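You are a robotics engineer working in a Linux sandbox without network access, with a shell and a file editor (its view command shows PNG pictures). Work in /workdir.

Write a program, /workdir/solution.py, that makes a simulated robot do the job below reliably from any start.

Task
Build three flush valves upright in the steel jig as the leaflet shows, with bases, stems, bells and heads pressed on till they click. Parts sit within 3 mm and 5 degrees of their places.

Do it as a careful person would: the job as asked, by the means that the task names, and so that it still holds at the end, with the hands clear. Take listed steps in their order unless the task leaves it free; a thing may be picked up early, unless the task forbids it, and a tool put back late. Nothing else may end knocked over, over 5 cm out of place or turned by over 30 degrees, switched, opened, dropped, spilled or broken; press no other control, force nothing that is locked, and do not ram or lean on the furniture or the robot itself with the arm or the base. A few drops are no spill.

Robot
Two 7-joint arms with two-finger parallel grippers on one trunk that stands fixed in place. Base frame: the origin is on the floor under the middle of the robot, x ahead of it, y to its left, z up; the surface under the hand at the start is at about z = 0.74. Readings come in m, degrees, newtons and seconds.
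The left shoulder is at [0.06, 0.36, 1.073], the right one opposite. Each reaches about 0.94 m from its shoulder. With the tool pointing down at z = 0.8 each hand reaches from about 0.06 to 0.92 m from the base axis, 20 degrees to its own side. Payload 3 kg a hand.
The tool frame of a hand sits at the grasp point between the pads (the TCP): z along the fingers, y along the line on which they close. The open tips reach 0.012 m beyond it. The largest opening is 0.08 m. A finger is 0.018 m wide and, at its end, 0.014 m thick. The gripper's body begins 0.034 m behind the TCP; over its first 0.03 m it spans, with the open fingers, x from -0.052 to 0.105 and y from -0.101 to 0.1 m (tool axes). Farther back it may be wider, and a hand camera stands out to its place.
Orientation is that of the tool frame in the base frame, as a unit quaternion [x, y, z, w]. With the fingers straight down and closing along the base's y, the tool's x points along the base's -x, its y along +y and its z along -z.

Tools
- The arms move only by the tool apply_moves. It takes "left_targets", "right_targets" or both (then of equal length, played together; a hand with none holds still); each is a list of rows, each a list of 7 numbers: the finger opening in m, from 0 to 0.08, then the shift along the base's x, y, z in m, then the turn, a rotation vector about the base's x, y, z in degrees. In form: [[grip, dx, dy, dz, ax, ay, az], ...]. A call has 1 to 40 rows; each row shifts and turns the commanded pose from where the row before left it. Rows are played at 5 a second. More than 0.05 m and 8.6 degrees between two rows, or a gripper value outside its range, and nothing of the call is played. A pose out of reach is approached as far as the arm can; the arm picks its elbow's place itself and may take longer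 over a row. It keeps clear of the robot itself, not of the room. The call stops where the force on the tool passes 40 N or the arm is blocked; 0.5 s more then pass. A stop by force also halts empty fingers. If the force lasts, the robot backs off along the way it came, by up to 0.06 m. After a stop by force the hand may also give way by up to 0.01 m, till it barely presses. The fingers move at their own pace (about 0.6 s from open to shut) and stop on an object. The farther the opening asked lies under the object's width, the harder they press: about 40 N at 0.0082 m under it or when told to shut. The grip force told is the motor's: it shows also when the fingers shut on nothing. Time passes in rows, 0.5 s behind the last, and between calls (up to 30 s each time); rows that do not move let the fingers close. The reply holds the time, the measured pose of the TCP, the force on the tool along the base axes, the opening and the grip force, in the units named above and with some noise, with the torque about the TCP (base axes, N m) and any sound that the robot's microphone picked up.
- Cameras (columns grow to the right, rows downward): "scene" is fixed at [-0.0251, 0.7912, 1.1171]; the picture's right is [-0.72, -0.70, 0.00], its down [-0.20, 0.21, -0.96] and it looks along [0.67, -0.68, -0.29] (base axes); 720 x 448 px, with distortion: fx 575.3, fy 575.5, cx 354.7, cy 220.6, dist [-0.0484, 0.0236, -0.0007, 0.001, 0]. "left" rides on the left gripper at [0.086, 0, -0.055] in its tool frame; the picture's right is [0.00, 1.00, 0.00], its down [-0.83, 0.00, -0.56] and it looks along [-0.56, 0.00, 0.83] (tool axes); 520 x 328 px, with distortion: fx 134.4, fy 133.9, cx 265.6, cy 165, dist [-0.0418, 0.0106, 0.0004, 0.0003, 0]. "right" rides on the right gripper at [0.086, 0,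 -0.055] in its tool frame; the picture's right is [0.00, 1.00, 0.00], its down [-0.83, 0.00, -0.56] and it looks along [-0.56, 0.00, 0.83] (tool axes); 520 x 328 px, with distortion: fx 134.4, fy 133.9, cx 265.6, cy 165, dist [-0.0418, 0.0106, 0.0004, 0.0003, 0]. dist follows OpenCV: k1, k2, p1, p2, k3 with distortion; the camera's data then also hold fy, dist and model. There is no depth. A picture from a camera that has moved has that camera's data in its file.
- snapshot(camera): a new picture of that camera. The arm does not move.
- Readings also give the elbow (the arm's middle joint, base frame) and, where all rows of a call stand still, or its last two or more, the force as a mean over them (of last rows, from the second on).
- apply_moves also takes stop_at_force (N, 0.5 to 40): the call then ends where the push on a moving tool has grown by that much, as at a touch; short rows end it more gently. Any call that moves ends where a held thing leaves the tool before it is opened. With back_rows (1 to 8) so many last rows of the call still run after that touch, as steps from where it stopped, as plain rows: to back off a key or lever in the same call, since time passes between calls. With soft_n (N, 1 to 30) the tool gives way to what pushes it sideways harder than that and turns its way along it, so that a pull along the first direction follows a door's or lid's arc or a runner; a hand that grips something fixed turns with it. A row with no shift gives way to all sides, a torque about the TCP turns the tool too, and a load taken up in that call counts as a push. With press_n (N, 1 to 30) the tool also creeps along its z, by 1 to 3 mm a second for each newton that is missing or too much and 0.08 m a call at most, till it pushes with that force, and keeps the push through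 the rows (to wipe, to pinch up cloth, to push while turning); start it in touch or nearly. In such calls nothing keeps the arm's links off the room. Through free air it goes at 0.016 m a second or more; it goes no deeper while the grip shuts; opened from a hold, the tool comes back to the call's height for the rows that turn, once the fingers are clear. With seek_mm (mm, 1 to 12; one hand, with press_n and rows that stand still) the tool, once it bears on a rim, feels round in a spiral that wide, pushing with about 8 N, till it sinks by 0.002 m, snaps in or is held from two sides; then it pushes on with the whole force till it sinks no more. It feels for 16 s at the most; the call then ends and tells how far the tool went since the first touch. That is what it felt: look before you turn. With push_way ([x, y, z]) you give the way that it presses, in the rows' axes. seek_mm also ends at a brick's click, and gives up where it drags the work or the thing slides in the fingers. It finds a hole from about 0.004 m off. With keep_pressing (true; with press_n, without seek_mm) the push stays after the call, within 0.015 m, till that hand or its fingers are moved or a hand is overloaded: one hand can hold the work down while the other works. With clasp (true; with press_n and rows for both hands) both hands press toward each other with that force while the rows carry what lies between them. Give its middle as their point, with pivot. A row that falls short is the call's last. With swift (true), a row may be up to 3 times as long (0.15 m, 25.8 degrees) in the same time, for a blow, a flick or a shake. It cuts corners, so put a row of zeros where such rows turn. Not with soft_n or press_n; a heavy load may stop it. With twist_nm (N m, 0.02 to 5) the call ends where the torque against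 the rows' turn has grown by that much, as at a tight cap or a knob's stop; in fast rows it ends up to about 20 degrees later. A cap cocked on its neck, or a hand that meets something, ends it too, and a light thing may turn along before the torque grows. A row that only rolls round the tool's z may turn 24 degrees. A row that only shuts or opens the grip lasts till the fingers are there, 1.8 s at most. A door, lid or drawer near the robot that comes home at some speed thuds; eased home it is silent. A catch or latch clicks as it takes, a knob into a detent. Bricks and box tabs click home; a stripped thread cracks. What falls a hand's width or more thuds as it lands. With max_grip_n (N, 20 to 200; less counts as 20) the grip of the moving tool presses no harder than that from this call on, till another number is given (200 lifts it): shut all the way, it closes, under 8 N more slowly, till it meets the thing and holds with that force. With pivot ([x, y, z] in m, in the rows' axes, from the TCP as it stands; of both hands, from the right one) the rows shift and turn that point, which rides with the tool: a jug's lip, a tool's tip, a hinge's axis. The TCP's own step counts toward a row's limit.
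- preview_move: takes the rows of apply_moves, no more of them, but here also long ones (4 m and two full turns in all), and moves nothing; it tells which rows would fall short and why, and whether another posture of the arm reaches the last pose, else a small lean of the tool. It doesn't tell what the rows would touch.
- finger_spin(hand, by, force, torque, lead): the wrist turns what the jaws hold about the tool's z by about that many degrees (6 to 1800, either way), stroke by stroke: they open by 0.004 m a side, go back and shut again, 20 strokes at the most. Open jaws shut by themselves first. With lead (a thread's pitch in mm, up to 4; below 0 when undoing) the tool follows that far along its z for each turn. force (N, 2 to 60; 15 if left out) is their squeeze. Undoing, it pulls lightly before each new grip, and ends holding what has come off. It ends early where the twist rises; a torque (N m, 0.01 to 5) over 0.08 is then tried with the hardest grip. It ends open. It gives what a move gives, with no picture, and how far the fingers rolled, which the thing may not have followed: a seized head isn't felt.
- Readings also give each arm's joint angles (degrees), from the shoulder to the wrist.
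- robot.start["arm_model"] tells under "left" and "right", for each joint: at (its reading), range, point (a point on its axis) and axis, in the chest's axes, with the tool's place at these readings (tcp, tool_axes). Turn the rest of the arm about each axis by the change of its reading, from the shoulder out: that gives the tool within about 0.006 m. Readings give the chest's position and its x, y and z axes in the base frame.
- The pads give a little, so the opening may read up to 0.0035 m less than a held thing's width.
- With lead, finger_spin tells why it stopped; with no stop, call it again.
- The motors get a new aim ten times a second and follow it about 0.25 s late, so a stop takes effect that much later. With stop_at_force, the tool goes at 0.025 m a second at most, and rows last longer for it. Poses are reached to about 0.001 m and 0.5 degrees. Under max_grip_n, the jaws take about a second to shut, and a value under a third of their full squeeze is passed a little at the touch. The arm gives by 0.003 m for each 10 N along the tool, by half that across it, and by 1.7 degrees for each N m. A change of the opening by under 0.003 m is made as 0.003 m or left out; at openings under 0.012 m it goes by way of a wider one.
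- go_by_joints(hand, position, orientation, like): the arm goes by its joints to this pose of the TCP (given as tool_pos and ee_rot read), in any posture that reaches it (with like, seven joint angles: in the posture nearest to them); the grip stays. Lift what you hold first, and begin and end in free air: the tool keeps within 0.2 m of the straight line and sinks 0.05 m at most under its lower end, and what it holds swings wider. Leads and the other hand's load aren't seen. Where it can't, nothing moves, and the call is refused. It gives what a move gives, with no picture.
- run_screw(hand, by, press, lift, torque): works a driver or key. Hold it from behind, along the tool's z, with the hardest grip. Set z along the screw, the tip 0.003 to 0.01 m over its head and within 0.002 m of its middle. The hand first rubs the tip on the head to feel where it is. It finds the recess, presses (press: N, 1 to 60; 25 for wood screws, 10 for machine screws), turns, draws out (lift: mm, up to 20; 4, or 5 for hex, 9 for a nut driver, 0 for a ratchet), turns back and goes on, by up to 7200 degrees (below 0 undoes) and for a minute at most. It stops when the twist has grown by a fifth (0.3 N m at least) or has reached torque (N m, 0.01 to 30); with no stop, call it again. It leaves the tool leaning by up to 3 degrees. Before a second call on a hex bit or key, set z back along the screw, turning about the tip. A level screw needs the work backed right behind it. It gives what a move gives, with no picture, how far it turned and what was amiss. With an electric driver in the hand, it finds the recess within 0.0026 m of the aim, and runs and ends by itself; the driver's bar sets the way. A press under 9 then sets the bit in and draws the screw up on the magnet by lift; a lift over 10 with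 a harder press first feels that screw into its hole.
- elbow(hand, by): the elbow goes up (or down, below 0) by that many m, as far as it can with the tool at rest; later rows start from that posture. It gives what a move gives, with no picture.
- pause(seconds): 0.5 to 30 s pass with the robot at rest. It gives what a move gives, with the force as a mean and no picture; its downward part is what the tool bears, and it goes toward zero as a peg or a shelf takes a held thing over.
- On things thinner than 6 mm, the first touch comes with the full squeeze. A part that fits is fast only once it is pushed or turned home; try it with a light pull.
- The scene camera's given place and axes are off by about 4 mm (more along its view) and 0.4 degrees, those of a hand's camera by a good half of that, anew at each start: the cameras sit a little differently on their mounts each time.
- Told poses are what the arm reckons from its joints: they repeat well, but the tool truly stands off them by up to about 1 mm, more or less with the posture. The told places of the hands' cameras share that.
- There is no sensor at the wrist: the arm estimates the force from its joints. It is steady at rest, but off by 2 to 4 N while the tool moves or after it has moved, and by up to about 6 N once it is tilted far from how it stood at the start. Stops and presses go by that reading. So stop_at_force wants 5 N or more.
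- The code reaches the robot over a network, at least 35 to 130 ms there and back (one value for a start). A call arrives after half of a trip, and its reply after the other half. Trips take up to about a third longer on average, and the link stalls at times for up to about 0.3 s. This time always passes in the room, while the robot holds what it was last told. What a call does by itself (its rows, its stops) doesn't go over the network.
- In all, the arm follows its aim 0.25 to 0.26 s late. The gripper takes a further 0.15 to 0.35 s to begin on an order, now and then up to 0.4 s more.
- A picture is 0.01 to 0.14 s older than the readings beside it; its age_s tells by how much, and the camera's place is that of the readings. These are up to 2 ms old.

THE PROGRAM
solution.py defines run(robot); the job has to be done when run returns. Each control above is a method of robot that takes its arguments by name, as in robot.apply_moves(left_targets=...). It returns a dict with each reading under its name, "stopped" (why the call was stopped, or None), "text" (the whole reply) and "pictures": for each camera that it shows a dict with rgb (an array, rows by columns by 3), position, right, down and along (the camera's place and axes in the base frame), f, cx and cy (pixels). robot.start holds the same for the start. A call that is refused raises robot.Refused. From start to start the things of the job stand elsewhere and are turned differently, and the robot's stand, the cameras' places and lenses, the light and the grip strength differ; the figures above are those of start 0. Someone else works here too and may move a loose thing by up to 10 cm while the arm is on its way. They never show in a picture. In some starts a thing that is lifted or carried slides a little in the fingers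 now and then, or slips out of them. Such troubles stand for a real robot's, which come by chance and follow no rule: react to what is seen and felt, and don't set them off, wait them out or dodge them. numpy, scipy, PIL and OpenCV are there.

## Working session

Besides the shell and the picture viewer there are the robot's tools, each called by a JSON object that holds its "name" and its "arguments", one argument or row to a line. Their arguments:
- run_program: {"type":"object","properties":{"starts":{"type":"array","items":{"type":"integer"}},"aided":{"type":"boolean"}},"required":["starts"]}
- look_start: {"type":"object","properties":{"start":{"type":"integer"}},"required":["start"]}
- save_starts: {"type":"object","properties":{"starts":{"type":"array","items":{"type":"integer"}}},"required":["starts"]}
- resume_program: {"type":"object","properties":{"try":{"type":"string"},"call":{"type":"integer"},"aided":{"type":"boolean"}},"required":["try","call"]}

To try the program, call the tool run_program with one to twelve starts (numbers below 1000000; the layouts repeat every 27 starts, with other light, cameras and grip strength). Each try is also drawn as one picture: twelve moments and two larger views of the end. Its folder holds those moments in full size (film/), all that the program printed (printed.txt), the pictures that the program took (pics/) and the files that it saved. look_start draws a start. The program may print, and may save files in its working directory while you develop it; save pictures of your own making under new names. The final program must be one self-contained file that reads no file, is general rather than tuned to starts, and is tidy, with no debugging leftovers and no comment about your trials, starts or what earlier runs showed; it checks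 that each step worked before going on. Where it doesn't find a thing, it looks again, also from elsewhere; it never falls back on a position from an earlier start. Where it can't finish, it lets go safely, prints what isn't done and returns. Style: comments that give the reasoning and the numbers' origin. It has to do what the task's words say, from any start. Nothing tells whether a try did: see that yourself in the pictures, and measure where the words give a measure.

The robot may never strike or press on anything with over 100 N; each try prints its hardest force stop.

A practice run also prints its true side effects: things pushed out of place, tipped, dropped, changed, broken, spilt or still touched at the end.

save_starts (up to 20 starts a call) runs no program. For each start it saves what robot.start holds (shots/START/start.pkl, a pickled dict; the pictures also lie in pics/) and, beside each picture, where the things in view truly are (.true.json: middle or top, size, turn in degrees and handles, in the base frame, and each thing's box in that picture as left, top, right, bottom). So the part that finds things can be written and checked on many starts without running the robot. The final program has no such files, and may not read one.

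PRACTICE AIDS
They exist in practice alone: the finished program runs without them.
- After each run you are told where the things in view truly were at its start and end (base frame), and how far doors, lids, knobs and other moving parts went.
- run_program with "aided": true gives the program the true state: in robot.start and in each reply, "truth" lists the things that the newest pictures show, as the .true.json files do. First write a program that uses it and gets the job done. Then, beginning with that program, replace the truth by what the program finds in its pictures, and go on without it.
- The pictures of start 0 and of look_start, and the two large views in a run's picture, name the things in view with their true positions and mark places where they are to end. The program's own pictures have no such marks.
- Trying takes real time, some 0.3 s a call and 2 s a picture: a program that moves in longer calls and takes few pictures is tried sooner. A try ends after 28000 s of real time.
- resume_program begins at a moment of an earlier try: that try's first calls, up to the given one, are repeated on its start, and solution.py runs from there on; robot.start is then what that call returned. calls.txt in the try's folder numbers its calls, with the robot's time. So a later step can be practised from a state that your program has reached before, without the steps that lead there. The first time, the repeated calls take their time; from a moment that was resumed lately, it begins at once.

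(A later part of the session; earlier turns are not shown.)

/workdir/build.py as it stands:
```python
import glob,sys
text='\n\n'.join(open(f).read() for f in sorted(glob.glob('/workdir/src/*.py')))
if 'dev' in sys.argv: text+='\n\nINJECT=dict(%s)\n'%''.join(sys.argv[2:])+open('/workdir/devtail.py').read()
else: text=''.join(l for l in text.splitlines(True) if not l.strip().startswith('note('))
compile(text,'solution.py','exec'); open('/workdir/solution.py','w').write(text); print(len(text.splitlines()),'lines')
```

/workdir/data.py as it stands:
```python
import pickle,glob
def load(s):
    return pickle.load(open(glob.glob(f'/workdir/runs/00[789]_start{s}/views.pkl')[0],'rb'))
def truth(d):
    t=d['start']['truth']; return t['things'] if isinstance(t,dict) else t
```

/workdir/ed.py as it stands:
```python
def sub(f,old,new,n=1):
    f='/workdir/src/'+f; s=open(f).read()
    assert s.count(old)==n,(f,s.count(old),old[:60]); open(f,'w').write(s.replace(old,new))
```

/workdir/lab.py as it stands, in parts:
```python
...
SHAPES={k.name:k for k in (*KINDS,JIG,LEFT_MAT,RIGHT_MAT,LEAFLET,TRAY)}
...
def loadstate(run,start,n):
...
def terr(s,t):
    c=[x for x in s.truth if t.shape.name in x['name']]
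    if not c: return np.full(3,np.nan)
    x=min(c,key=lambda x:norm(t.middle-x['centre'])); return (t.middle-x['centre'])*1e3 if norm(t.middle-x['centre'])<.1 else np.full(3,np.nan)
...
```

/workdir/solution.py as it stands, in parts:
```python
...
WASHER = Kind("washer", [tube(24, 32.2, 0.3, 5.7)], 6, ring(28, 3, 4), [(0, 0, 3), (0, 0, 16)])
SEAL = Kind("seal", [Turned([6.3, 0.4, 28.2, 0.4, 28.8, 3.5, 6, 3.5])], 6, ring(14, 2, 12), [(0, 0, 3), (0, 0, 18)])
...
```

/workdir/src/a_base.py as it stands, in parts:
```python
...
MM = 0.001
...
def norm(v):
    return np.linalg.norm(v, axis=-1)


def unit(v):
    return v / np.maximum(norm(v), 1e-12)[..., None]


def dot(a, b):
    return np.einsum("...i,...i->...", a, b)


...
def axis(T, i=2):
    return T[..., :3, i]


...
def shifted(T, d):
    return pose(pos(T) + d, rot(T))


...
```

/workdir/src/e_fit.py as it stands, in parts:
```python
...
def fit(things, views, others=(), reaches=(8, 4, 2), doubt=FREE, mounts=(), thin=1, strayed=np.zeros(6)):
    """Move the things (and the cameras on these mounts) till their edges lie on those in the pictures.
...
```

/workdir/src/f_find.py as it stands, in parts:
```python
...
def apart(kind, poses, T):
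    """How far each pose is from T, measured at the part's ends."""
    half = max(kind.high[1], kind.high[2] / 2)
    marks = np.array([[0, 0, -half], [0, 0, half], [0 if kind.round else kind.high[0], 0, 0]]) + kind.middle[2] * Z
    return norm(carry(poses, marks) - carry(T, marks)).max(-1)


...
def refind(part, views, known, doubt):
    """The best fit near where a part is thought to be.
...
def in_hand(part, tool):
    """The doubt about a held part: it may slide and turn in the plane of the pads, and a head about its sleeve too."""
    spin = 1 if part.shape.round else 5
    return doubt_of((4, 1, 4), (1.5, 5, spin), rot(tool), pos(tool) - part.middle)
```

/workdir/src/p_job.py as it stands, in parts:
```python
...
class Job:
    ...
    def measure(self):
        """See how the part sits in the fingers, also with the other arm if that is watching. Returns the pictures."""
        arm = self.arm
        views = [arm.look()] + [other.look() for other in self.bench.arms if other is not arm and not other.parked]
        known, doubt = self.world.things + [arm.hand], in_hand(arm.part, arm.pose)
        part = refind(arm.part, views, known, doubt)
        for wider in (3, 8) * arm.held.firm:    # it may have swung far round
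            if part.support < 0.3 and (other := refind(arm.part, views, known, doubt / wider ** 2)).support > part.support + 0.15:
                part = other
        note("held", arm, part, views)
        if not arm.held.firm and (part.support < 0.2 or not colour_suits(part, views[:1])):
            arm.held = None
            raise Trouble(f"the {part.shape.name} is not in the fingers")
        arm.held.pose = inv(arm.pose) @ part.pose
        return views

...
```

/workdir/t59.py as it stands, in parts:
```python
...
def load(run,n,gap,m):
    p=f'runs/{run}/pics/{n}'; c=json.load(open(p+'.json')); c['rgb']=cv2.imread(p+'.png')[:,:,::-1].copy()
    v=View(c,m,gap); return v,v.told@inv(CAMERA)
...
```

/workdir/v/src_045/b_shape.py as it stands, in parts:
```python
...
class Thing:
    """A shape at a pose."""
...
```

```bash
cd /workdir && python - <<'E'
import glob,re,numpy as np
n=0
for f in sorted(glob.glob('runs/0[345]*/log.txt')):
    if int(f[5:8])<34: continue
    for l in open(f):
        m=re.match(r'(\d+) held #(\d+) (\w+) sup ([\d.]+)/(\d+) \[(.*?)\] (?:err\[(.*?)\]/(\d+))?',l)
        if not m: continue
        n+=1
        d=np.array(m[6].split(),float); e=np.array(m[7].split(),float) if m[7] else np.zeros(3)
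        if np.linalg.norm(e)>6 or np.linalg.norm(d[:3])>7: print(f[5:-8],l.strip()[:150])
print(n)
E
```

```text
034_start113 538 held #56 stem sup 0.47/151 [-1.7 -1.8 -7.2  0.2  0.8 -0.4] err[ 0.8 -2.1  4.4]/0 L *0.39@7 W
036_start117 1094 held #97 head sup 0.72/76 [-0.   0.8 -1.   0.2  1.6  5.4] err[  5.5 -84.   35.8]/0 L *0.45@6 0.69@2 0.69@2
036_start118 626 held #60 stem sup 0.49/64 [-4.9  0.2 12.1 -0.1 -8.6  0.1] err[ 3.1  4.2 -7.9]/73 L *0.22@22 0.45@5
036_start118 639 held #61 stem sup 0.12/143 [-0.1 -0.  -0.   0.  -0.1 -0. ] err[ 25.6 -26.9  42.6]/70 0.15@3 0.16@17 0.15@13 W
036_start118 653 held #62 stem sup 0.18/64 [-0.  0. -0. -0.  0.  0.] err[ 25.7 -23.7  51. ]/71 0.19@5 0.16@6 0.21@2
036_start118 656 held #63 stem sup 0.17/64 [-0.  -0.  -0.1  0.   0.1 -0. ] err[ 25.8 -22.7  51.1]/71 0.16@2 0.21@3 0.22@4
036_start118 1022 held #81 stem sup 0.15/65 [-0.1 -0.   0.2  0.  -0.1 -0. ] err[ -9.1 -13.4  28.2]/48 0.20@6 0.17@11 0.18@18
036_start118 1034 held #82 stem sup 0.25/163 [-11.3   1.1  39.   -0.4 -11.7   0.1] err[  6.8 -11.9  -8.4]/31 L *0.16@40 0.24@7 0.22@8 W
036_start118 1051 held #83 stem sup 0.48/186 [-33.7  -0.9  40.5  -0.4 -15.3  -0.6] err[-2.4  3.9  2.9]/19 L *0.21@52 0.45@3 0.46@3 W
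036_start118 1088 held #86 stem sup 0.56/209 [-0.3 -0.1  0.2  0.  -0.  -0. ] err[ 0.5 -0.6  6.3]/0 0.63@5 0.63@5 0.63@5 W
036_start118 1338 held #107 head sup 0.68/81 [ 1.3  0.2 -1.5  0.4  1.3  0.8] err[ 30.  -84.   32.9]/6 L *0.60@2
041_start126 808 held #76 bell sup 0.64/105 [-12.2  -0.1   8.3  -0.    3.1   0. ]  L *0.36@14 W
041_start145 540 held #55 stem sup 0.63/211 [ 7.7 -2.6  0.5  0.6  0.9  0. ] err[ 2.4 -1.9 -0.9]/0 L *0.34@8 W
041_start145 898 held #93 head sup 0.58/76 [-0.2  0.1 -0.4 -0.   0.2  0.5] err[ 31.6 -83.8  31.8]/6
042_start128 1739 held #86 base sup 0.71/111 [-0.6  1.2  0.1 -0.   0.4 -0.2] err[ 1.3 -1.1 45.7]/0 L
042_start128 1781 held #91 base sup 0.62/128 [ 0.1 -0.2  0.4  0.1  0.1 -0. ] err[ 0.4  0.5 46.5]/0
042_start128 2474 held #112 seal sup 0.61/31 [-0. -0. -0.  0.  0.  0.] err[ 0.7  0.1 32.1]/0
042_start128 2535 held #116 seal sup 0.61/31 [ 0.1  0.   0.  -0.   0.   0. ] err[-0.7  0.4 32.2]/0
042_start128 2649 held #127 stem sup 0.45/107 [-0.2  0.6 -0.2 -0.2 -0.  -0. ] err[-0.3 -0.4 56.7]/0
042_start128 2765 held #138 head sup 0.59/81 [ 1.1  0.5 -1.3 -0.   1.1  0.1] err[ 0.6 -2.3 34.6]/0 L
045_start133 2487 held #129 head sup 0.60/69 [ 0.1  0.  -0.6 -0.   0.3  0.7] err[ 11.7 -81.3  48.1]/13
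045_start152 720 held #62 base sup 0.49/237 [ 7.1  0.1 -1.8  0.1  4.   0.1] err[ 0.4 -0.4  1.1]/3 L *0.40@4 0.47@2 0.47@2 W
045_start152 3069 held #247 head sup 0.60/68 [-0.1  0.   0.  -0.   0.1  0.2] err[-1.5 -2.6 40.5]/4 0.59@2 0.59@2
045_start152 3073 held #248 head sup 0.62/68 [-0.  -0.  -0.1  0.   0.2 -0.2] err[-1.3 -0.  30.6]/1
046_start171 1185 held #95 head sup 0.73/76 [-0.1  0.4 -1.   0.5  0.9  4.5] err[  6.3 -85.8  35.8]/0 L *0.48@5
047_start189 532 held #54 stem sup 0.50/103 [-0.2 -0.5  0.   0.1 -0.   0. ] err[-0.2  1.7 19.6]/0 0.48@2 0.46@4
047_start189 543 held #55 stem sup 0.53/200 [ 2.1  1.3  8.3 -0.4  0.  -0. ] err[-0.4 -0.6 11.5]/1 L *0.44@8 W
047_start189 558 held #56 stem sup 0.65/233 [-0.2 -1.4 10.8  0.4 -0.3  0. ] err[1.4 0.4 1.4]/0 L *0.50@10 W
047_start190 322 held #20 washer sup 0.20/21 [-1.8  0.  -2.2 -0.1 -1.5  0.1] err[-5.2  1.3 83.1]/51 L *0.13@3 0.17@2 0.17@2
047_start190 327 held #21 washer sup 0.40/37 [10.6 -0.  10.3  0.1  6.5  0.1] err[27.5 53.1 62. ]/51 L *0.07@15
047_start190 334 held #22 washer sup 0.46/62 [15.8  0.  11.4  0.  -1.3 -0. ] err[25.5 56.4 42. ]/51 L *0.32@19 0.43@2
047_start190 402 held #29 washer sup 0.62/24 [ 3.9 -0.   5.7  0.  -2.8 -0. ] err[-2.2 -1.  -6.4]/0 L *0.52@7
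047_start190 730 held #67 stem sup 0.49/105 [-0.8 -0.5  0.1  0.1 -0.2 -0. ] err[-0.1  0.5 16.5]/0 0.51@4 0.50@5 0.51@4
047_start190 757 held #68 stem sup 0.62/218 [ 2.3 -1.  16.3  0.1  0.  -0. ] err[ 0.8 -0.8  0.6]/0 L *0.46@16 W
047_start194 4994 held #219 stem sup 0.56/216 [12.4  2.8 -0.9 -0.7  3.7  0. ] err[-0.4  1.2 -0.7]/2 L *0.49@5 0.53@4 W
056_start239 966 held #82 bell sup 0.68/60 [ 4.9  0.3 12.5  0.   7.1 -0.3] err[ 2.4 -6.8 -1.6]/0 L *0.54@13 0.64@13
056_start239 971 held #83 bell sup 0.69/59 [-0.2  0.1 -0.  -0.   0.  -0. ] err[ 4.2 -5.4 -1.8]/7
056_start248 617 held #62 stem sup 0.75/141 [-2.6  0.2  6.5  0.   2.4 -0.4] err[ 0.   0.7 -0.5]/2 L *0.45@4 W
2830
```

```bash
cd /workdir && export OMP_NUM_THREADS=1 OPENBLAS_NUM_THREADS=1 && cat > t60.py <<'E'
from lab import *
import re
part_no=int(sys.argv[1]); items=[]
for f in sorted(glob.glob('runs/0[45]*/log.txt')):
    run,st=int(f[5:8]),int(f.split('start')[1].split('/')[0])
    if run<41 or run in(42,43,44): continue
    last={}
    for l in open(f):
        if ' plan ' in l: last={}
        m=re.match(r'(\d+) held #(\d+) (\w+) sup',l)
        if m and m[3] in('bell','stem','base','head'):
            last[m[3]]=last.get(m[3],0)+1
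            if last[m[3]]<=2: items.append((run,st,int(m[2]),m[3],last[m[3]]))
rng=np.random.default_rng(0)
special=[(47,189,54),(47,190,67),(41,126,76),(56,239,82),(47,189,55)]
items=[i for i in items if i[:3] in special or rng.random()<{'bell':.8,'stem':.6,'base':.2,'head':.2}[i[3]]][part_no::2]
print(len(items),flush=True); out=[]
for run,st,n,name,k in items:
    s=loadstate(run,st,n)
    if not s.holder: continue
    T=s.holder['pose']; kind=SHAPES[name]; known=s.world+[s.known[-1]]; ref=s.things[0]
    down=-(Z-dot(Z,axis(T,1))*axis(T,1))
    if norm(down)<.3: continue
    down=unit(down)
    for jolt in (0,rng.uniform(.012,.021)):
        prior=Thing(kind,s.prior if not jolt else shifted(ref.pose,-jolt*down)); doubt=in_hand(prior,T)
        base=refind(prior,s.views,known,doubt)
        alts=[]
        for d in (.008,.015,.022):
            o=Thing(kind,shifted(prior.pose,d*down)); fit([o],s.views,known,(5,4,3,2,2),doubt); alts.append(o)
        rec=lambda t:(t.support,t.seen,apart(kind,t.pose,ref.pose)*1e3,norm(terr(s,t)),apart(kind,t.pose,prior.pose)*1e3)
        out.append(dict(id=(run,st,n),name=name,k=k,jolt=jolt,nv=len(s.views),base=rec(base),alts=[rec(o) for o in alts],ref=norm(terr(s,ref))))
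    pickle.dump(out,open('v/t60_%d.pkl'%part_no,'wb'))
E
(timeout 560 python t60.py 0 & timeout 560 python t60.py 1; wait)
```

```text
189
189
```

```bash
cd /workdir && cat > t61.py <<'E'
import pickle,numpy as np
R=[r for i in(0,1) for r in pickle.load(open('v/t60_%d.pkl'%i,'rb'))]
for margin in (9,.15,.1,.07,.04):
    print('margin',margin)
    for name in('bell','stem','base','head'):
        row=[]
        for nv in(1,2):
          for j in(0,1):
            rs=[r for r in R if r['name']==name and bool(r['jolt'])==j and r['nv']==nv]; bad=0
            for r in rs:
                a=max(r['alts']); c=a if a[0]>r['base'][0]+margin else r['base']
                bad+=c[2]>6
                if margin==.07 and not j and c is a: print('     ',r['id'],name,nv,np.round(r['base'],2),np.round(a,2))
            row.append('%s%dv %d/%d'%('slid ' if j else 'nat ',nv,bad,len(rs)))
        print('  ',name,row)
E
python t61.py
```

```text
margin 9
   bell ['nat 1v 0/157', 'slid 1v 101/157', 'nat 2v 0/0', 'slid 2v 0/0']
   stem ['nat 1v 1/75', 'slid 1v 65/75', 'nat 2v 0/53', 'slid 2v 21/53']
   base ['nat 1v 0/59', 'slid 1v 16/59', 'nat 2v 0/0', 'slid 2v 0/0']
   head ['nat 1v 0/34', 'slid 1v 29/34', 'nat 2v 0/0', 'slid 2v 0/0']
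margin 0.15
   bell ['nat 1v 0/157', 'slid 1v 10/157', 'nat 2v 0/0', 'slid 2v 0/0']
   stem ['nat 1v 1/75', 'slid 1v 20/75', 'nat 2v 0/53', 'slid 2v 11/53']
   base ['nat 1v 0/59', 'slid 1v 1/59', 'nat 2v 0/0', 'slid 2v 0/0']
   head ['nat 1v 0/34', 'slid 1v 15/34', 'nat 2v 0/0', 'slid 2v 0/0']
margin 0.1
   bell ['nat 1v 0/157', 'slid 1v 5/157', 'nat 2v 0/0', 'slid 2v 0/0']
   stem ['nat 1v 1/75', 'slid 1v 14/75', 'nat 2v 0/53', 'slid 2v 5/53']
   base ['nat 1v 0/59', 'slid 1v 0/59', 'nat 2v 0/0', 'slid 2v 0/0']
   head ['nat 1v 0/34', 'slid 1v 7/34', 'nat 2v 0/0', 'slid 2v 0/0']
margin 0.07
   bell ['nat 1v 0/157', 'slid 1v 2/157', 'nat 2v 0/0', 'slid 2v 0/0']
      (47, 190, 67) stem 1 [4.90e-01 1.05e+02 1.00e-02 1.65e+01 9.60e-01] [  0.58 108.    19.3    2.85  19.41]
      (47, 189, 55) stem 2 [  0.53 200.     0.    11.49   8.66] [  0.62 221.    11.81   0.68  20.01]
   stem ['nat 1v 2/75', 'slid 1v 8/75', 'nat 2v 1/53', 'slid 2v 2/53']
   base ['nat 1v 0/59', 'slid 1v 0/59', 'nat 2v 0/0', 'slid 2v 0/0']
   head ['nat 1v 0/34', 'slid 1v 5/34', 'nat 2v 0/0', 'slid 2v 0/0']
margin 0.04
   bell ['nat 1v 0/157', 'slid 1v 2/157', 'nat 2v 0/0', 'slid 2v 0/0']
   stem ['nat 1v 3/75', 'slid 1v 5/75', 'nat 2v 1/53', 'slid 2v 1/53']
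   base ['nat 1v 0/59', 'slid 1v 0/59', 'nat 2v 0/0', 'slid 2v 0/0']
   head ['nat 1v 0/34', 'slid 1v 3/34', 'nat 2v 0/0', 'slid 2v 0/0']
```

```bash
cd /workdir && export OMP_NUM_THREADS=1 OPENBLAS_NUM_THREADS=1 && python - <<'E'
import pickle,numpy as np
R=[r for i in(0,1) for r in pickle.load(open('v/t60_%d.pkl'%i,'rb'))]
d=[(max(r['alts'])[0]-r['base'][0],r) for r in R if not r['jolt'] and max(r['alts'])[2]>4]
for g,r in sorted(d,key=lambda x:-x[0])[:10]: print('%.3f'%g,r['id'],r['name'],r['nv'],np.round(r['base'],2),np.round(max(r['alts']),2))
E
sed -n 228,240p src/f_find.py
```

```text
0.090 (47, 189, 55) stem 2 [  0.53 200.     0.    11.49   8.66] [  0.62 221.    11.81   0.68  20.01]
0.087 (47, 190, 67) stem 1 [4.90e-01 1.05e+02 1.00e-02 1.65e+01 9.60e-01] [  0.58 108.    19.3    2.85  19.41]
0.067 (47, 189, 54) stem 1 [  0.5  103.     0.    19.66   0.58] [  0.56 109.    21.39   2.34  21.41]
-0.009 (46, 173, 72) stem 1 [ 0.42 59.    0.    1.59  0.37] [ 0.41 61.    9.89  6.02  9.66]
-0.019 (45, 134, 87) stem 1 [ 0.57 54.    0.    1.08  0.57] [ 0.55 61.    4.99  3.22  5.04]
-0.019 (41, 125, 71) stem 1 [  0.48 104.     0.     1.6    0.6 ] [  0.46 109.     7.48   8.52   7.65]
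-0.020 (41, 125, 66) stem 1 [  0.45 105.     0.     1.25   0.49] [  0.43 109.     7.1    7.58   7.24]
-0.031 (48, 238, 61) stem 1 [  0.59 104.     0.     1.93   0.63] [  0.56 108.     7.04   8.5    6.91]
-0.032 (48, 232, 74) stem 2 [  0.67 127.     0.     0.96   0.92] [  0.64 128.     7.31   6.71   7.52]
-0.033 (46, 173, 66) stem 1 [ 0.58 39.    0.    0.97  1.17] [ 0.55 38.   11.4   5.36 12.04]


def in_hand(part, tool):
    """The doubt about a held part: it may slide and turn in the plane of the pads, and a head about its sleeve too."""
    spin = 1 if part.shape.round else 5
    return doubt_of((4, 1, 4), (1.5, 5, spin), rot(tool), pos(tool) - part.middle)
```

```bash
cd /workdir && export OMP_NUM_THREADS=1 OPENBLAS_NUM_THREADS=1 && grep -n "def unit" -A3 src/a_base.py && cat >> src/f_find.py <<'E'


def sunk(part, tool, views, known):
    """The best fit for a held part that has sunk between the pads by up to 0.03 m.

    Its flanks look the same after that, and would hold back a fit that begins where it was."""
    down = unit(dot(Z, axis(tool, 1)) * axis(tool, 1) - Z)
    tries = [Thing(part.shape, shifted(part.pose, depth * down)) for depth in np.arange(8, 30, 7) * MM]
    for thing in tries:
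        fit([thing], views, known, (5, 4, 3, 2, 2), in_hand(part, tool))
    return max(tries, key=lambda thing: thing.support)
E
python - <<'E'
from ed import sub
sub('p_job.py','''        part = refind(arm.part, views, known, doubt)
        for wider''','''        part = refind(arm.part, views, known, doubt)
        if arm.held.firm and (other := sunk(arm.part, arm.pose, views, known)).support > part.support + 0.04:
            part = other
        for wider''')
E
cat > t62.py <<'E'
from lab import *
import re
part_no=int(sys.argv[1]); items=[]
for f in sorted(glob.glob('runs/0[45]*/log.txt')):
    run,st=int(f[5:8]),int(f.split('start')[1].split('/')[0])
    if run<41 or run in(43,44): continue
    for l in open(f):
        m=re.match(r'(\d+) held #(\d+) (\w+) sup ([\d.]+)',l)
        if m: items.append((run,st,int(m[2]),m[3],float(m[4])))
items=items[part_no::2]; print(len(items),flush=True)
for run,st,n,name,sup in items:
    s=loadstate(run,st,n)
    if not s.holder: continue
    T=s.holder['pose']; kind=SHAPES[name]; known=s.world+[s.known[-1]]; ref=s.things[0]
    o=sunk(Thing(kind,s.prior),T,s.views,known)
    if o.support>sup+.01 and apart(kind,o.pose,ref.pose)>.003:
        print(run,st,n,name,len(s.views),'old %.2f new %.2f/%d apart %.1f err old %.1f new %.1f'%(sup,o.support,o.seen,apart(kind,o.pose,ref.pose)*1e3,norm(terr(s,ref)),norm(terr(s,o))),'WINS'*int(o.support>sup+.04),flush=True)
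print('done')
E
(timeout 560 python t62.py 0 & timeout 560 python t62.py 1; wait)
```

```text
41:def unit(v):
42-    return v / np.maximum(norm(v), 1e-12)[..., None]
43-
44-
1085
1085
41 126 67 stem 1 old 0.56 new 0.58/49 apart 8.8 err old 1.4 new 2.4 
41 126 75 bell 1 old 0.37 new 0.66/57 apart 13.3 err old nan new nan WINS
41 126 74 bell 1 old 0.34 new 0.59/56 apart 12.1 err old nan new nan WINS
45 152 21 washer 1 old 0.49 new 0.54/57 apart 15.5 err old 2.8 new 15.8 WINS
47 189 54 stem 1 old 0.50 new 0.56/109 apart 21.4 err old 19.7 new 2.3 WINS
47 189 55 stem 2 old 0.53 new 0.62/221 apart 11.8 err old 11.5 new 0.7 WINS
47 190 22 washer 1 old 0.46 new 0.47/54 apart 3.9 err old 74.8 new 72.2 
47 190 67 stem 1 old 0.49 new 0.58/108 apart 19.3 err old 16.5 new 2.8 WINS
48 228 9 washer 1 old 0.42 new 0.58/50 apart 21.5 err old 1.2 new 21.7 WINS
48 242 81 stem 2 old 0.58 new 0.59/152 apart 9.1 err old 2.3 new 11.2 
done
done
```

```bash
cd /workdir && python - <<'E'
from ed import sub
sub('p_job.py','''        if arm.held.firm and (other := sunk(arm.part, arm.pose, views, known)).support > part.support + 0.04:
            part = other
''','''        if part.shape not in (WASHER, SEAL):    # a flat ring that sinks leaves the fingers
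            part = max(part, sunk(arm.part, arm.pose, views, known), key=lambda fitted: fitted.support + 0.04 * (fitted is part))
''')
E
python build.py && python names.py; cp solution.py v/final_059.py; diff v/final_057.py solution.py
```

```text
2199 lines
undefined set()
unused {'face'}
839a840,850
> def sunk(part, tool, views, known):
>     """The best fit for a held part that has sunk between the pads by up to 0.03 m.
> 
>     Its flanks look the same after that, and would hold back a fit that begins where it was."""
>     down = unit(dot(Z, axis(tool, 1)) * axis(tool, 1) - Z)
>     tries = [Thing(part.shape, shifted(part.pose, depth * down)) for depth in np.arange(8, 30, 7) * MM]
>     for thing in tries:
>         fit([thing], views, known, (5, 4, 3, 2, 2), in_hand(part, tool))
>     return max(tries, key=lambda thing: thing.support)
> 
> 
1879a1891,1892
>         if part.shape not in (WASHER, SEAL):    # a flat ring that sinks leaves the fingers
>             part = max(part, sunk(arm.part, arm.pose, views, known), key=lambda fitted: fitted.support + 0.04 * (fitted is part))
```

{"name": "run_program", "arguments": {
  "starts": [264,265,266,267,268,269]
}}

```text
start 264: the program ran to its end; ended at 1159 s after 814 calls; force stops 0; side effects: none; picture: runs/059_start264/film.png
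truly, at the start (base frame, m): outlet washer middle [0.467, 0.327, 0.759], turned -90.0 degrees; disc seal middle [0.569, 0.327, 0.76], turned -90.0 degrees; outlet washer middle [0.467, 0.23, 0.759], turned -90.0 degrees; disc seal middle [0.569, 0.23, 0.76], turned -90.0 degrees; outlet washer middle [0.467, 0.133, 0.759], turned -90.0 degrees; disc seal middle [0.569, 0.133, 0.76], turned -90.0 degrees; outlet base middle [0.675, 0.327, 0.787], turned -90.0 degrees; overflow stem middle [0.681, -0.313, 0.866], turned -90.0 degrees; valve bell middle [0.443, -0.259, 0.779], turned -116.0 degrees; lifting head middle [0.455, -0.139, 0.754], turned 130.0 degrees; outlet base middle [0.675, 0.23, 0.787], turned -65.0 degrees; overflow stem middle [0.758, -0.382, 0.765], turned -167.0 degrees; valve bell middle [0.522, -0.408, 0.782], turned 83.0 degrees; lifting head middle [0.405, -0.397, 0.76], turned 158.0 degrees; outlet base middle [0.675, 0.133, 0.787], turned -40.0 degrees; overflow stem middle [0.681, -0.507, 0.866], turned -90.0 degrees
truly, at the end (base frame, m): disc seal middle [0.588, 0.02, 0.812], turned -118.0 degrees; disc seal middle [0.589, -0.089, 0.812], turned -90.0 degrees; outlet base middle [0.589, 0.021, 0.797], turned -160.0 degrees; overflow stem middle [0.589, -0.089, 0.928], turned -79.0 degrees; valve bell middle [0.589, 0.021, 0.89], turned 69.0 degrees; lifting head middle [0.589, -0.216, 1.034], turned -89.0 degrees; outlet base middle [0.59, -0.089, 0.797], turned -85.0 degrees; overflow stem middle [0.589, -0.2, 0.928], turned -80.0 degrees; valve bell middle [0.589, -0.2, 0.89], turned -87.0 degrees; lifting head middle [0.589, -0.106, 1.034], turned -89.0 degrees; outlet base middle [0.589, -0.2, 0.797], turned -100.0 degrees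; overflow stem middle [0.588, 0.02, 0.928], turned -17.0 degrees; valve bell middle [0.59, -0.089, 0.89], turned 124.0 degrees; lifting head middle [0.589, 0.004, 1.034], turned -90.0 degrees
Not this time: the head is not where it was.
All three valves are built.

start 265: the program ran to its end; ended at 1214 s after 838 calls; force stops 0; side effects: none; picture: runs/059_start265/film.png
truly, at the start (base frame, m): outlet washer middle [0.517, 0.477, 0.759], turned -90.0 degrees; disc seal middle [0.619, 0.477, 0.76], turned -90.0 degrees; outlet washer middle [0.517, 0.38, 0.759], turned -90.0 degrees; disc seal middle [0.619, 0.38, 0.76], turned -90.0 degrees; outlet washer middle [0.517, 0.283, 0.759], turned -90.0 degrees; disc seal middle [0.619, 0.283, 0.76], turned -90.0 degrees; outlet base middle [0.725, 0.477, 0.787], turned -90.0 degrees; overflow stem middle [0.731, -0.163, 0.866], turned -90.0 degrees; valve bell middle [0.619, -0.163, 0.805], turned -90.0 degrees; lifting head middle [0.462, -0.19, 0.76], turned -173.0 degrees; outlet base middle [0.725, 0.38, 0.787], turned -65.0 degrees; overflow stem middle [0.768, -0.233, 0.764], turned 85.0 degrees; valve bell middle [0.619, -0.26, 0.805], turned -50.0 degrees; lifting head middle [0.454, -0.256, 0.761], turned 53.0 degrees; outlet base middle [0.725, 0.283, 0.787], turned -40.0 degrees; overflow stem middle [0.724, -0.465, 0.818], turned 47.0 degrees
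truly, at the end (base frame, m): outlet washer middle [0.641, -0.05, 0.801], turned -160.0 degrees; disc seal middle [0.64, 0.169, 0.812], turned -151.0 degrees; disc seal middle [0.64, 0.059, 0.812], turned -143.0 degrees; disc seal middle [0.641, -0.05, 0.812], turned -163.0 degrees; outlet base middle [0.641, -0.05, 0.797], turned 150.0 degrees; overflow stem middle [0.64, 0.169, 0.928], turned -111.0 degrees; valve bell middle [0.641, -0.05, 0.89], turned -20.0 degrees; lifting head middle [0.64, 0.153, 1.034], turned -91.0 degrees; outlet base middle [0.64, 0.06, 0.797], turned -84.0 degrees; overflow stem middle [0.641, -0.05, 0.928], turned -50.0 degrees; valve bell middle [0.64, 0.06, 0.89], turned -125.0 degrees; lifting head middle [0.641, -0.066, 1.034], turned -91.0 degrees; outlet base middle [0.641, 0.17, 0.797], turned -50.0 degrees; overflow stem middle [0.64, 0.059, 0.928], turned 111.0 degrees; valve bell middle [0.641, 0.17, 0.89], turned -147.0 degrees; lifting head middle [0.64, 0.043, 1.034], turned -91.0 degrees
Not this time: the bell slipped out of the fingers.
All three valves are built.

start 266: the program ran to its end; ended at 1413 s after 1008 calls; force stops 0; side effects: none; picture: runs/059_start266/film.png
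truly, at the start (base frame, m): outlet washer middle [0.617, 0.377, 0.759], turned -90.0 degrees; disc seal middle [0.719, 0.377, 0.76], turned -90.0 degrees; outlet washer middle [0.617, 0.28, 0.759], turned -90.0 degrees; disc seal middle [0.719, 0.28, 0.76], turned -90.0 degrees; outlet washer middle [0.617, 0.183, 0.759], turned -90.0 degrees; disc seal middle [0.719, 0.183, 0.76], turned -90.0 degrees; outlet base middle [0.825, 0.377, 0.787], turned -90.0 degrees; overflow stem middle [0.831, -0.263, 0.866], turned -90.0 degrees; valve bell middle [0.719, -0.263, 0.805], turned -90.0 degrees; lifting head middle [0.598, -0.104, 0.754], turned -58.0 degrees; outlet base middle [0.825, 0.28, 0.787], turned -65.0 degrees; overflow stem middle [0.98, -0.279, 0.848], turned 92.0 degrees; valve bell middle [0.719, -0.36, 0.805], turned -50.0 degrees; lifting head middle [0.609, -0.366, 0.76], turned -90.0 degrees; outlet base middle [0.825, 0.183, 0.787], turned -40.0 degrees; overflow stem middle [0.875, -0.514, 0.763], turned -60.0 degrees
truly, at the end (base frame, m): disc seal middle [0.741, 0.07, 0.812], turned -109.0 degrees; outlet washer middle [0.74, 0.07, 0.801], turned -130.0 degrees; disc seal middle [0.739, -0.04, 0.812], turned -168.0 degrees; disc seal middle [0.74, -0.152, 0.812], turned 11.0 degrees; outlet base middle [0.74, -0.151, 0.797], turned -96.0 degrees; overflow stem middle [0.741, 0.07, 0.928], turned -90.0 degrees; valve bell middle [0.739, -0.04, 0.89], turned -40.0 degrees; lifting head middle [0.74, 0.054, 1.034], turned -91.0 degrees; outlet base middle [0.739, -0.04, 0.797], turned -74.0 degrees; overflow stem middle [0.74, -0.152, 0.928], turned 137.0 degrees; valve bell middle [0.74, -0.151, 0.89], turned 102.0 degrees; lifting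 head middle [0.738, -0.056, 1.034], turned -90.0 degrees; outlet base middle [0.74, 0.07, 0.797], turned -109.0 degrees; overflow stem middle [0.739, -0.04, 0.928], turned -118.0 degrees; valve bell middle [0.74, 0.07, 0.89], turned 159.0 degrees; lifting head middle [0.74, -0.167, 1.034], turned -90.0 degrees
Not this time: the washer has missed its seat.
All three valves are built.

start 267: the program ran to its end; ended at 1184 s after 850 calls; force stops 0; side effects: none; picture: runs/059_start267/film.png
truly, at the start (base frame, m): outlet washer middle [0.567, 0.327, 0.759], turned -90.0 degrees; disc seal middle [0.669, 0.327, 0.76], turned -90.0 degrees; outlet washer middle [0.567, 0.23, 0.759], turned -90.0 degrees; disc seal middle [0.669, 0.23, 0.76], turned -90.0 degrees; outlet washer middle [0.567, 0.133, 0.759], turned -90.0 degrees; disc seal middle [0.669, 0.133, 0.76], turned -90.0 degrees; outlet base middle [0.775, 0.327, 0.787], turned -90.0 degrees; overflow stem middle [0.781, -0.313, 0.866], turned -90.0 degrees; valve bell middle [0.669, -0.313, 0.805], turned -90.0 degrees; lifting head middle [0.561, -0.177, 0.754], turned -68.0 degrees; outlet base middle [0.775, 0.23, 0.787], turned -65.0 degrees; overflow stem middle [0.951, -0.499, 0.764], turned 62.0 degrees; valve bell middle [0.669, -0.41, 0.805], turned -50.0 degrees; lifting head middle [0.559, -0.416, 0.76], turned -90.0 degrees; outlet base middle [0.775, 0.133, 0.787], turned -40.0 degrees; overflow stem middle [0.781, -0.56, 0.764], turned -107.0 degrees
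truly, at the end (base frame, m): disc seal middle [0.69, 0.022, 0.812], turned -137.0 degrees; outlet washer middle [0.69, -0.089, 0.801], turned -88.0 degrees; disc seal middle [0.69, -0.089, 0.812], turned -97.0 degrees; outlet washer middle [0.69, -0.2, 0.801], turned -110.0 degrees; disc seal middle [0.689, -0.2, 0.812], turned -129.0 degrees; outlet base middle [0.69, -0.089, 0.797], turned -108.0 degrees; overflow stem middle [0.69, 0.022, 0.928], turned -128.0 degrees; valve bell middle [0.69, -0.2, 0.89], turned -80.0 degrees; lifting head middle [0.689, -0.216, 1.034], turned -91.0 degrees; outlet base middle [0.69, 0.021, 0.797], turned -34.0 degrees; overflow stem middle [0.689, -0.2, 0.928], turned 176.0 degrees; valve bell middle [0.69, -0.089, 0.89], turned -122.0 degrees; lifting head middle [0.69, -0.105, 1.034], turned -90.0 degrees; outlet base middle [0.69, -0.2, 0.797], turned -83.0 degrees; overflow stem middle [0.69, -0.089, 0.928], turned -112.0 degrees; valve bell middle [0.69, 0.021, 0.89], turned 153.0 degrees
Not this time: the bell is not where it was.
All three valves are built.

start 268: the program ran to its end; ended at 1225 s after 880 calls; force stops 1, the hardest at 40 N; side effects: none; picture: runs/059_start268/film.png
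truly, at the start (base frame, m): outlet washer middle [0.517, 0.427, 0.759], turned -90.0 degrees; disc seal middle [0.619, 0.427, 0.76], turned -90.0 degrees; outlet washer middle [0.517, 0.33, 0.759], turned -90.0 degrees; disc seal middle [0.619, 0.33, 0.76], turned -90.0 degrees; outlet washer middle [0.517, 0.233, 0.759], turned -90.0 degrees; disc seal middle [0.619, 0.233, 0.76], turned -90.0 degrees; outlet base middle [0.725, 0.427, 0.787], turned -90.0 degrees; overflow stem middle [0.802, -0.321, 0.765], turned 171.0 degrees; valve bell middle [0.462, -0.151, 0.779], turned -144.0 degrees; lifting head middle [0.455, -0.032, 0.754], turned 147.0 degrees; outlet base middle [0.725, 0.33, 0.787], turned -65.0 degrees; overflow stem middle [0.731, -0.31, 0.866], turned -90.0 degrees; valve bell middle [0.619, -0.31, 0.805], turned -50.0 degrees; lifting head middle [0.445, -0.336, 0.758], turned -64.0 degrees; outlet base middle [0.725, 0.233, 0.787], turned -40.0 degrees; overflow stem middle [0.729, -0.506, 0.851], turned -17.0 degrees
truly, at the end (base frame, m): disc seal middle [0.64, 0.119, 0.812], turned -140.0 degrees; disc seal middle [0.639, 0.011, 0.812], turned -68.0 degrees; outlet washer middle [0.64, 0.01, 0.801], turned -108.0 degrees; disc seal middle [0.64, -0.101, 0.812], turned -66.0 degrees; outlet base middle [0.64, 0.01, 0.797], turned -149.0 degrees; overflow stem middle [0.64, -0.101, 0.928], turned -50.0 degrees; valve bell middle [0.64, 0.12, 0.89], turned 79.0 degrees; lifting head middle [0.64, 0.103, 1.034], turned -90.0 degrees; outlet base middle [0.641, -0.1, 0.797], turned -145.0 degrees; overflow stem middle [0.64, 0.119, 0.928], turned -72.0 degrees; valve bell middle [0.641, -0.1, 0.89], turned -30.0 degrees; lifting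 head middle [0.64, -0.117, 1.034], turned -89.0 degrees; outlet base middle [0.64, 0.12, 0.797], turned -40.0 degrees; overflow stem middle [0.639, 0.01, 0.928], turned 48.0 degrees; valve bell middle [0.64, 0.01, 0.89], turned -148.0 degrees; lifting head middle [0.64, -0.006, 1.034], turned -88.0 degrees
Not this time: a move was stopped (stopped in row 1 (left hand): the force on the tool passed its limit at 40 N (the readings are from after the stop); the commanded pose is now the measured one).
Not this time: the bell slipped out of the fingers.
Not this time: the bell lies otherwise than planned for.
Not this time: the head slipped out of the fingers.
All three valves are built.

start 269: the program ran to its end; ended at 1646 s after 1043 calls; force stops 0; side effects: none; picture: runs/059_start269/film.png
truly, at the start (base frame, m): outlet washer middle [0.577, 0.437, 0.759], turned -91.0 degrees; disc seal middle [0.679, 0.435, 0.76], turned -91.0 degrees; outlet washer middle [0.575, 0.34, 0.759], turned -91.0 degrees; disc seal middle [0.677, 0.338, 0.76], turned -91.0 degrees; outlet washer middle [0.574, 0.243, 0.759], turned -91.0 degrees; disc seal middle [0.676, 0.241, 0.76], turned -91.0 degrees; outlet base middle [0.864, 0.497, 0.774], turned -70.0 degrees; overflow stem middle [0.934, -0.323, 0.763], turned -14.0 degrees; valve bell middle [0.571, -0.06, 0.776], turned 3.0 degrees; lifting head middle [0.538, -0.215, 0.76], turned 121.0 degrees; outlet base middle [0.783, 0.336, 0.787], turned -66.0 degrees; overflow stem middle [0.927, -0.293, 0.784], turned -54.0 degrees; valve bell middle [0.669, -0.31, 0.805], turned -50.0 degrees; lifting head middle [0.559, -0.316, 0.76], turned -90.0 degrees; outlet base middle [0.782, 0.239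, 0.787], turned -41.0 degrees; overflow stem middle [0.781, -0.407, 0.866], turned -90.0 degrees
truly, at the end (base frame, m): outlet washer middle [0.691, -0.1, 0.801], turned -152.0 degrees; disc seal middle [0.69, 0.121, 0.812], turned -151.0 degrees; outlet washer middle [0.691, 0.011, 0.801], turned -111.0 degrees; disc seal middle [0.692, 0.01, 0.812], turned -132.0 degrees; disc seal middle [0.691, -0.1, 0.812], turned -70.0 degrees; outlet base middle [0.69, 0.121, 0.797], turned 157.0 degrees; overflow stem middle [0.691, -0.1, 0.928], turned 79.0 degrees; valve bell middle [0.69, 0.121, 0.89], turned 105.0 degrees; lifting head middle [0.69, 0.105, 1.034], turned -90.0 degrees; outlet base middle [0.691, -0.1, 0.797], turned -57.0 degrees; overflow stem middle [0.691, 0.01, 0.928], turned -24.0 degrees; valve bell middle [0.691, 0.011, 0.89], turned 10.0 degrees; lifting head middle [0.692, -0.006, 1.034], turned -90.0 degrees; outlet base middle [0.691, 0.011, 0.797], turned -51.0 degrees; overflow stem middle [0.69, 0.121, 0.928], turned -30.0 degrees; valve bell middle [0.691, -0.1, 0.89], turned 20.0 degrees
Not this time: the stem slipped out of the fingers.
All three valves are built.
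```

```bash
cd /workdir && cmp solution.py v/final_059.py && echo "solution.py is the final build"; python - <<'E'
import cv2,glob,numpy as np
ims=[]
for s in range(264,270):
    f=sorted(glob.glob(f'runs/059_start{s}/film/*.png'))[-1]
    im=cv2.imread(f); cv2.putText(im,f'{s} {f.split("/")[-1]}',(5,20),0,.6,(0,255,255),2); ims.append(im)
cv2.imwrite('pics/ends059.png',np.vstack([np.hstack(ims[:3]),np.hstack(ims[3:])]))
E
```

```text
solution.py is the final build
```

View /workdir/pics/ends059.png

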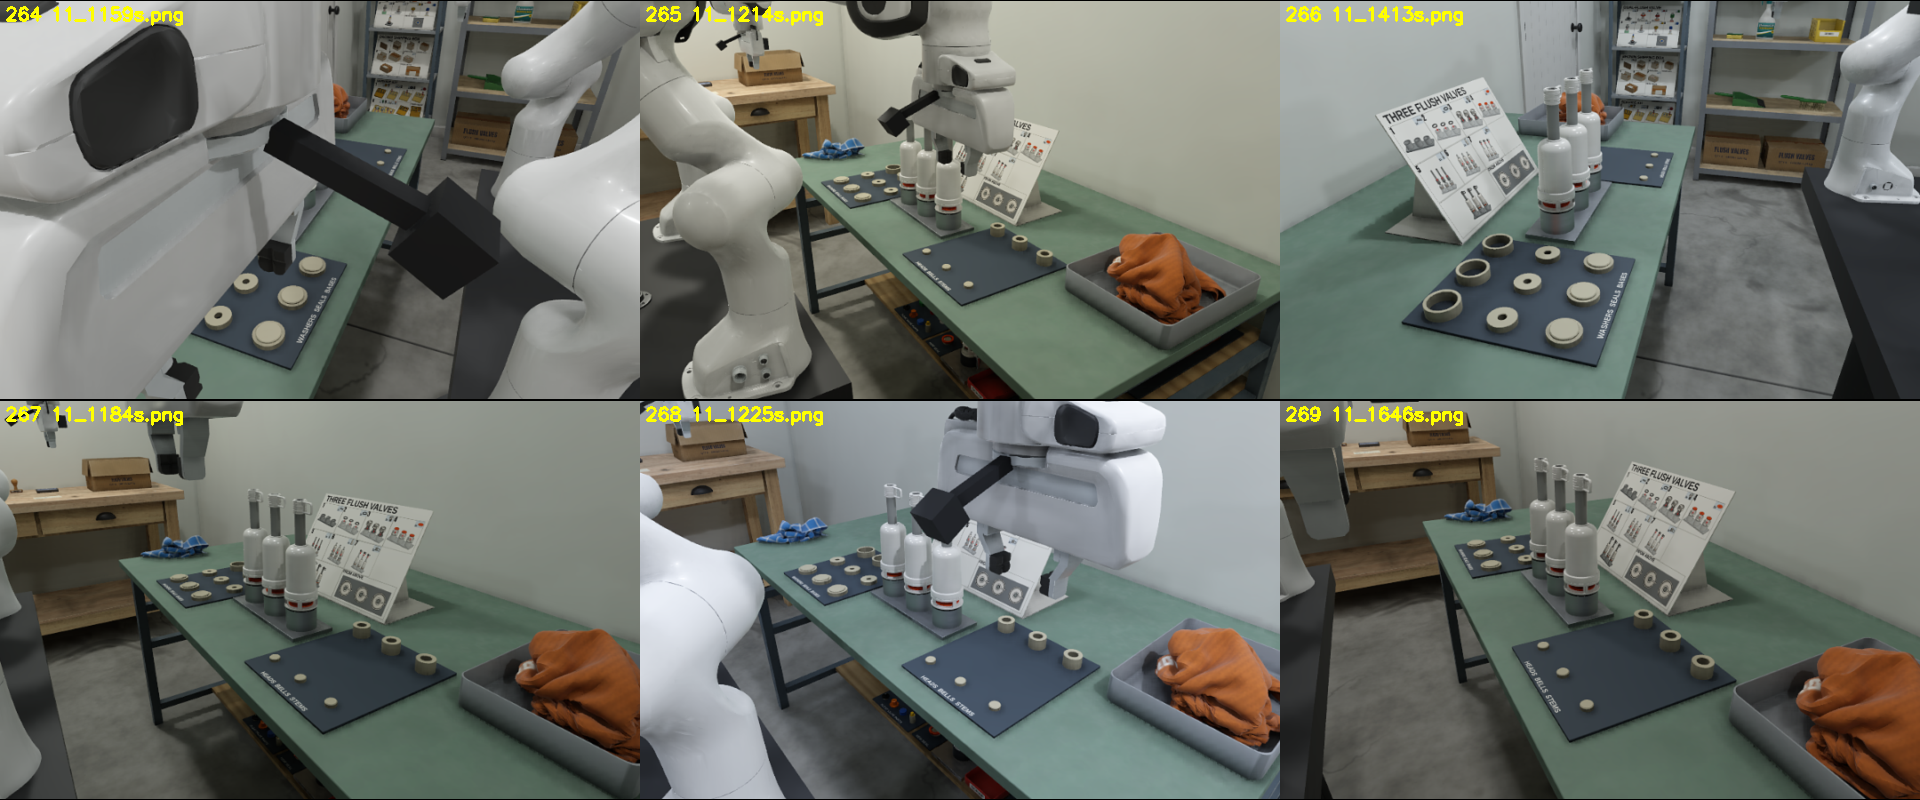

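View /workdir/runs/059_start267/film.png

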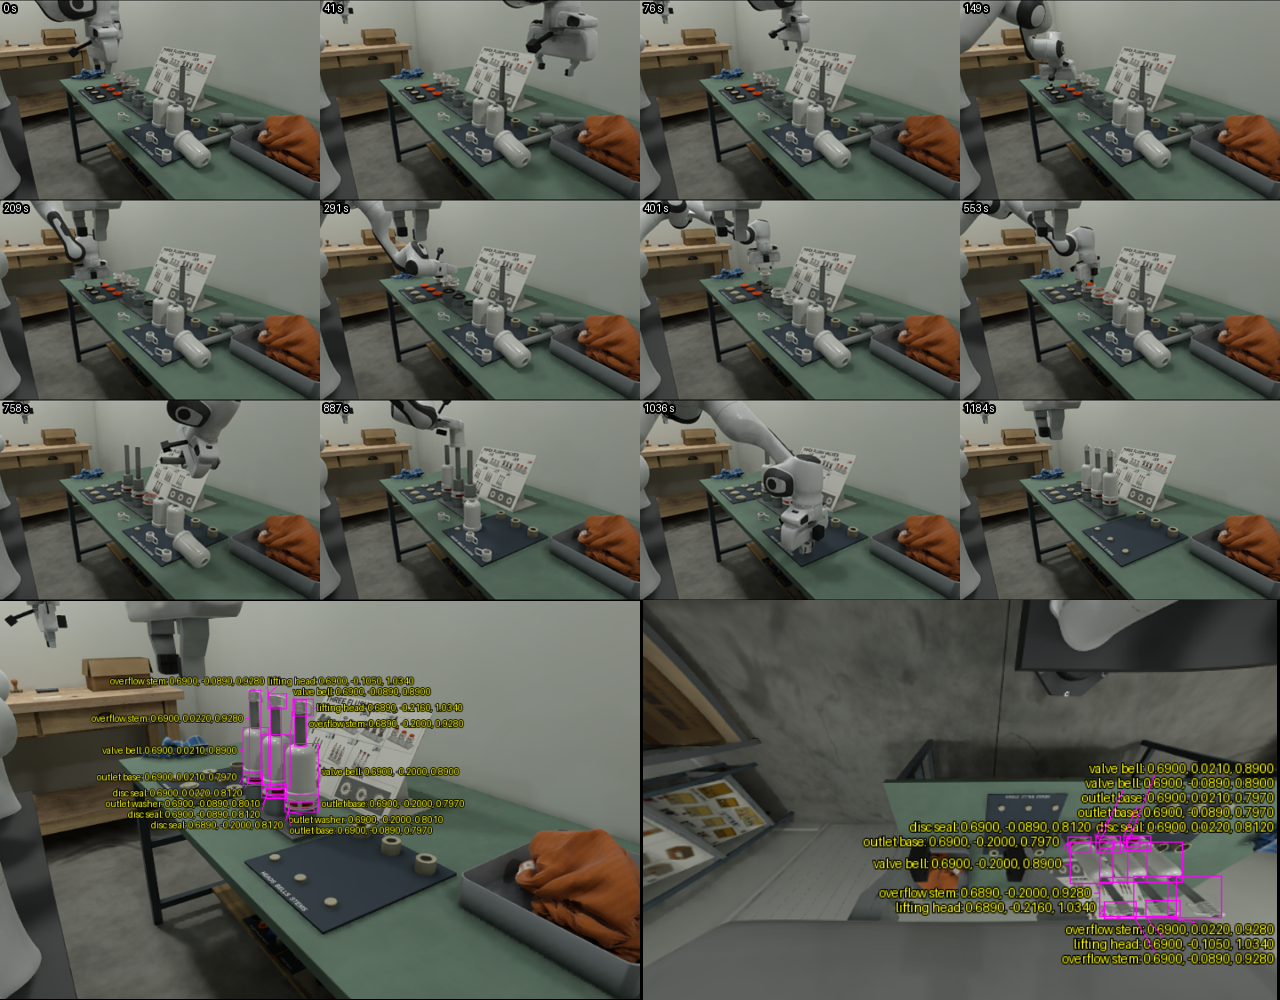

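```bash
cd /workdir && grep -n "def use" -A14 src/n_scene.py; for s in 264 265 268; do tail -4 runs/059_start$s/calls.txt | tr '\n' ';'; echo; done
```

```text
88:    def use(self, arm):
89-        """Park the other arm. If this one is in its way, this one makes room first."""
90-        for other in self.arms:
91-            if other is not arm and not other.parked:
92-                try:
93-                    other.go_home(self.world)
94-                except Hindrance:
95-                    if not arm.in_free_air(self.world):
96-                        raise
97-                    arm.go_home(self.world)
98-                    other.go_home(self.world)
99-
100-    def looks(self, arm, places, height):
101-        """Pictures from above these points, each with the hand at a yaw; from higher up or nearer where that must be."""
102-        self.use(arm)
811 1154.6 s go_by_joints;812 1155.6 s pause;813 1155.7 s snapshot;814 1159.0 s go_by_joints;
835 1209.4 s pause;836 1209.5 s snapshot;837 1212.3 s go_by_joints;838 1214.0 s go_by_joints;
877 1220.8 s go_by_joints;878 1221.8 s pause;879 1221.9 s snapshot;880 1224.8 s go_by_joints;
```

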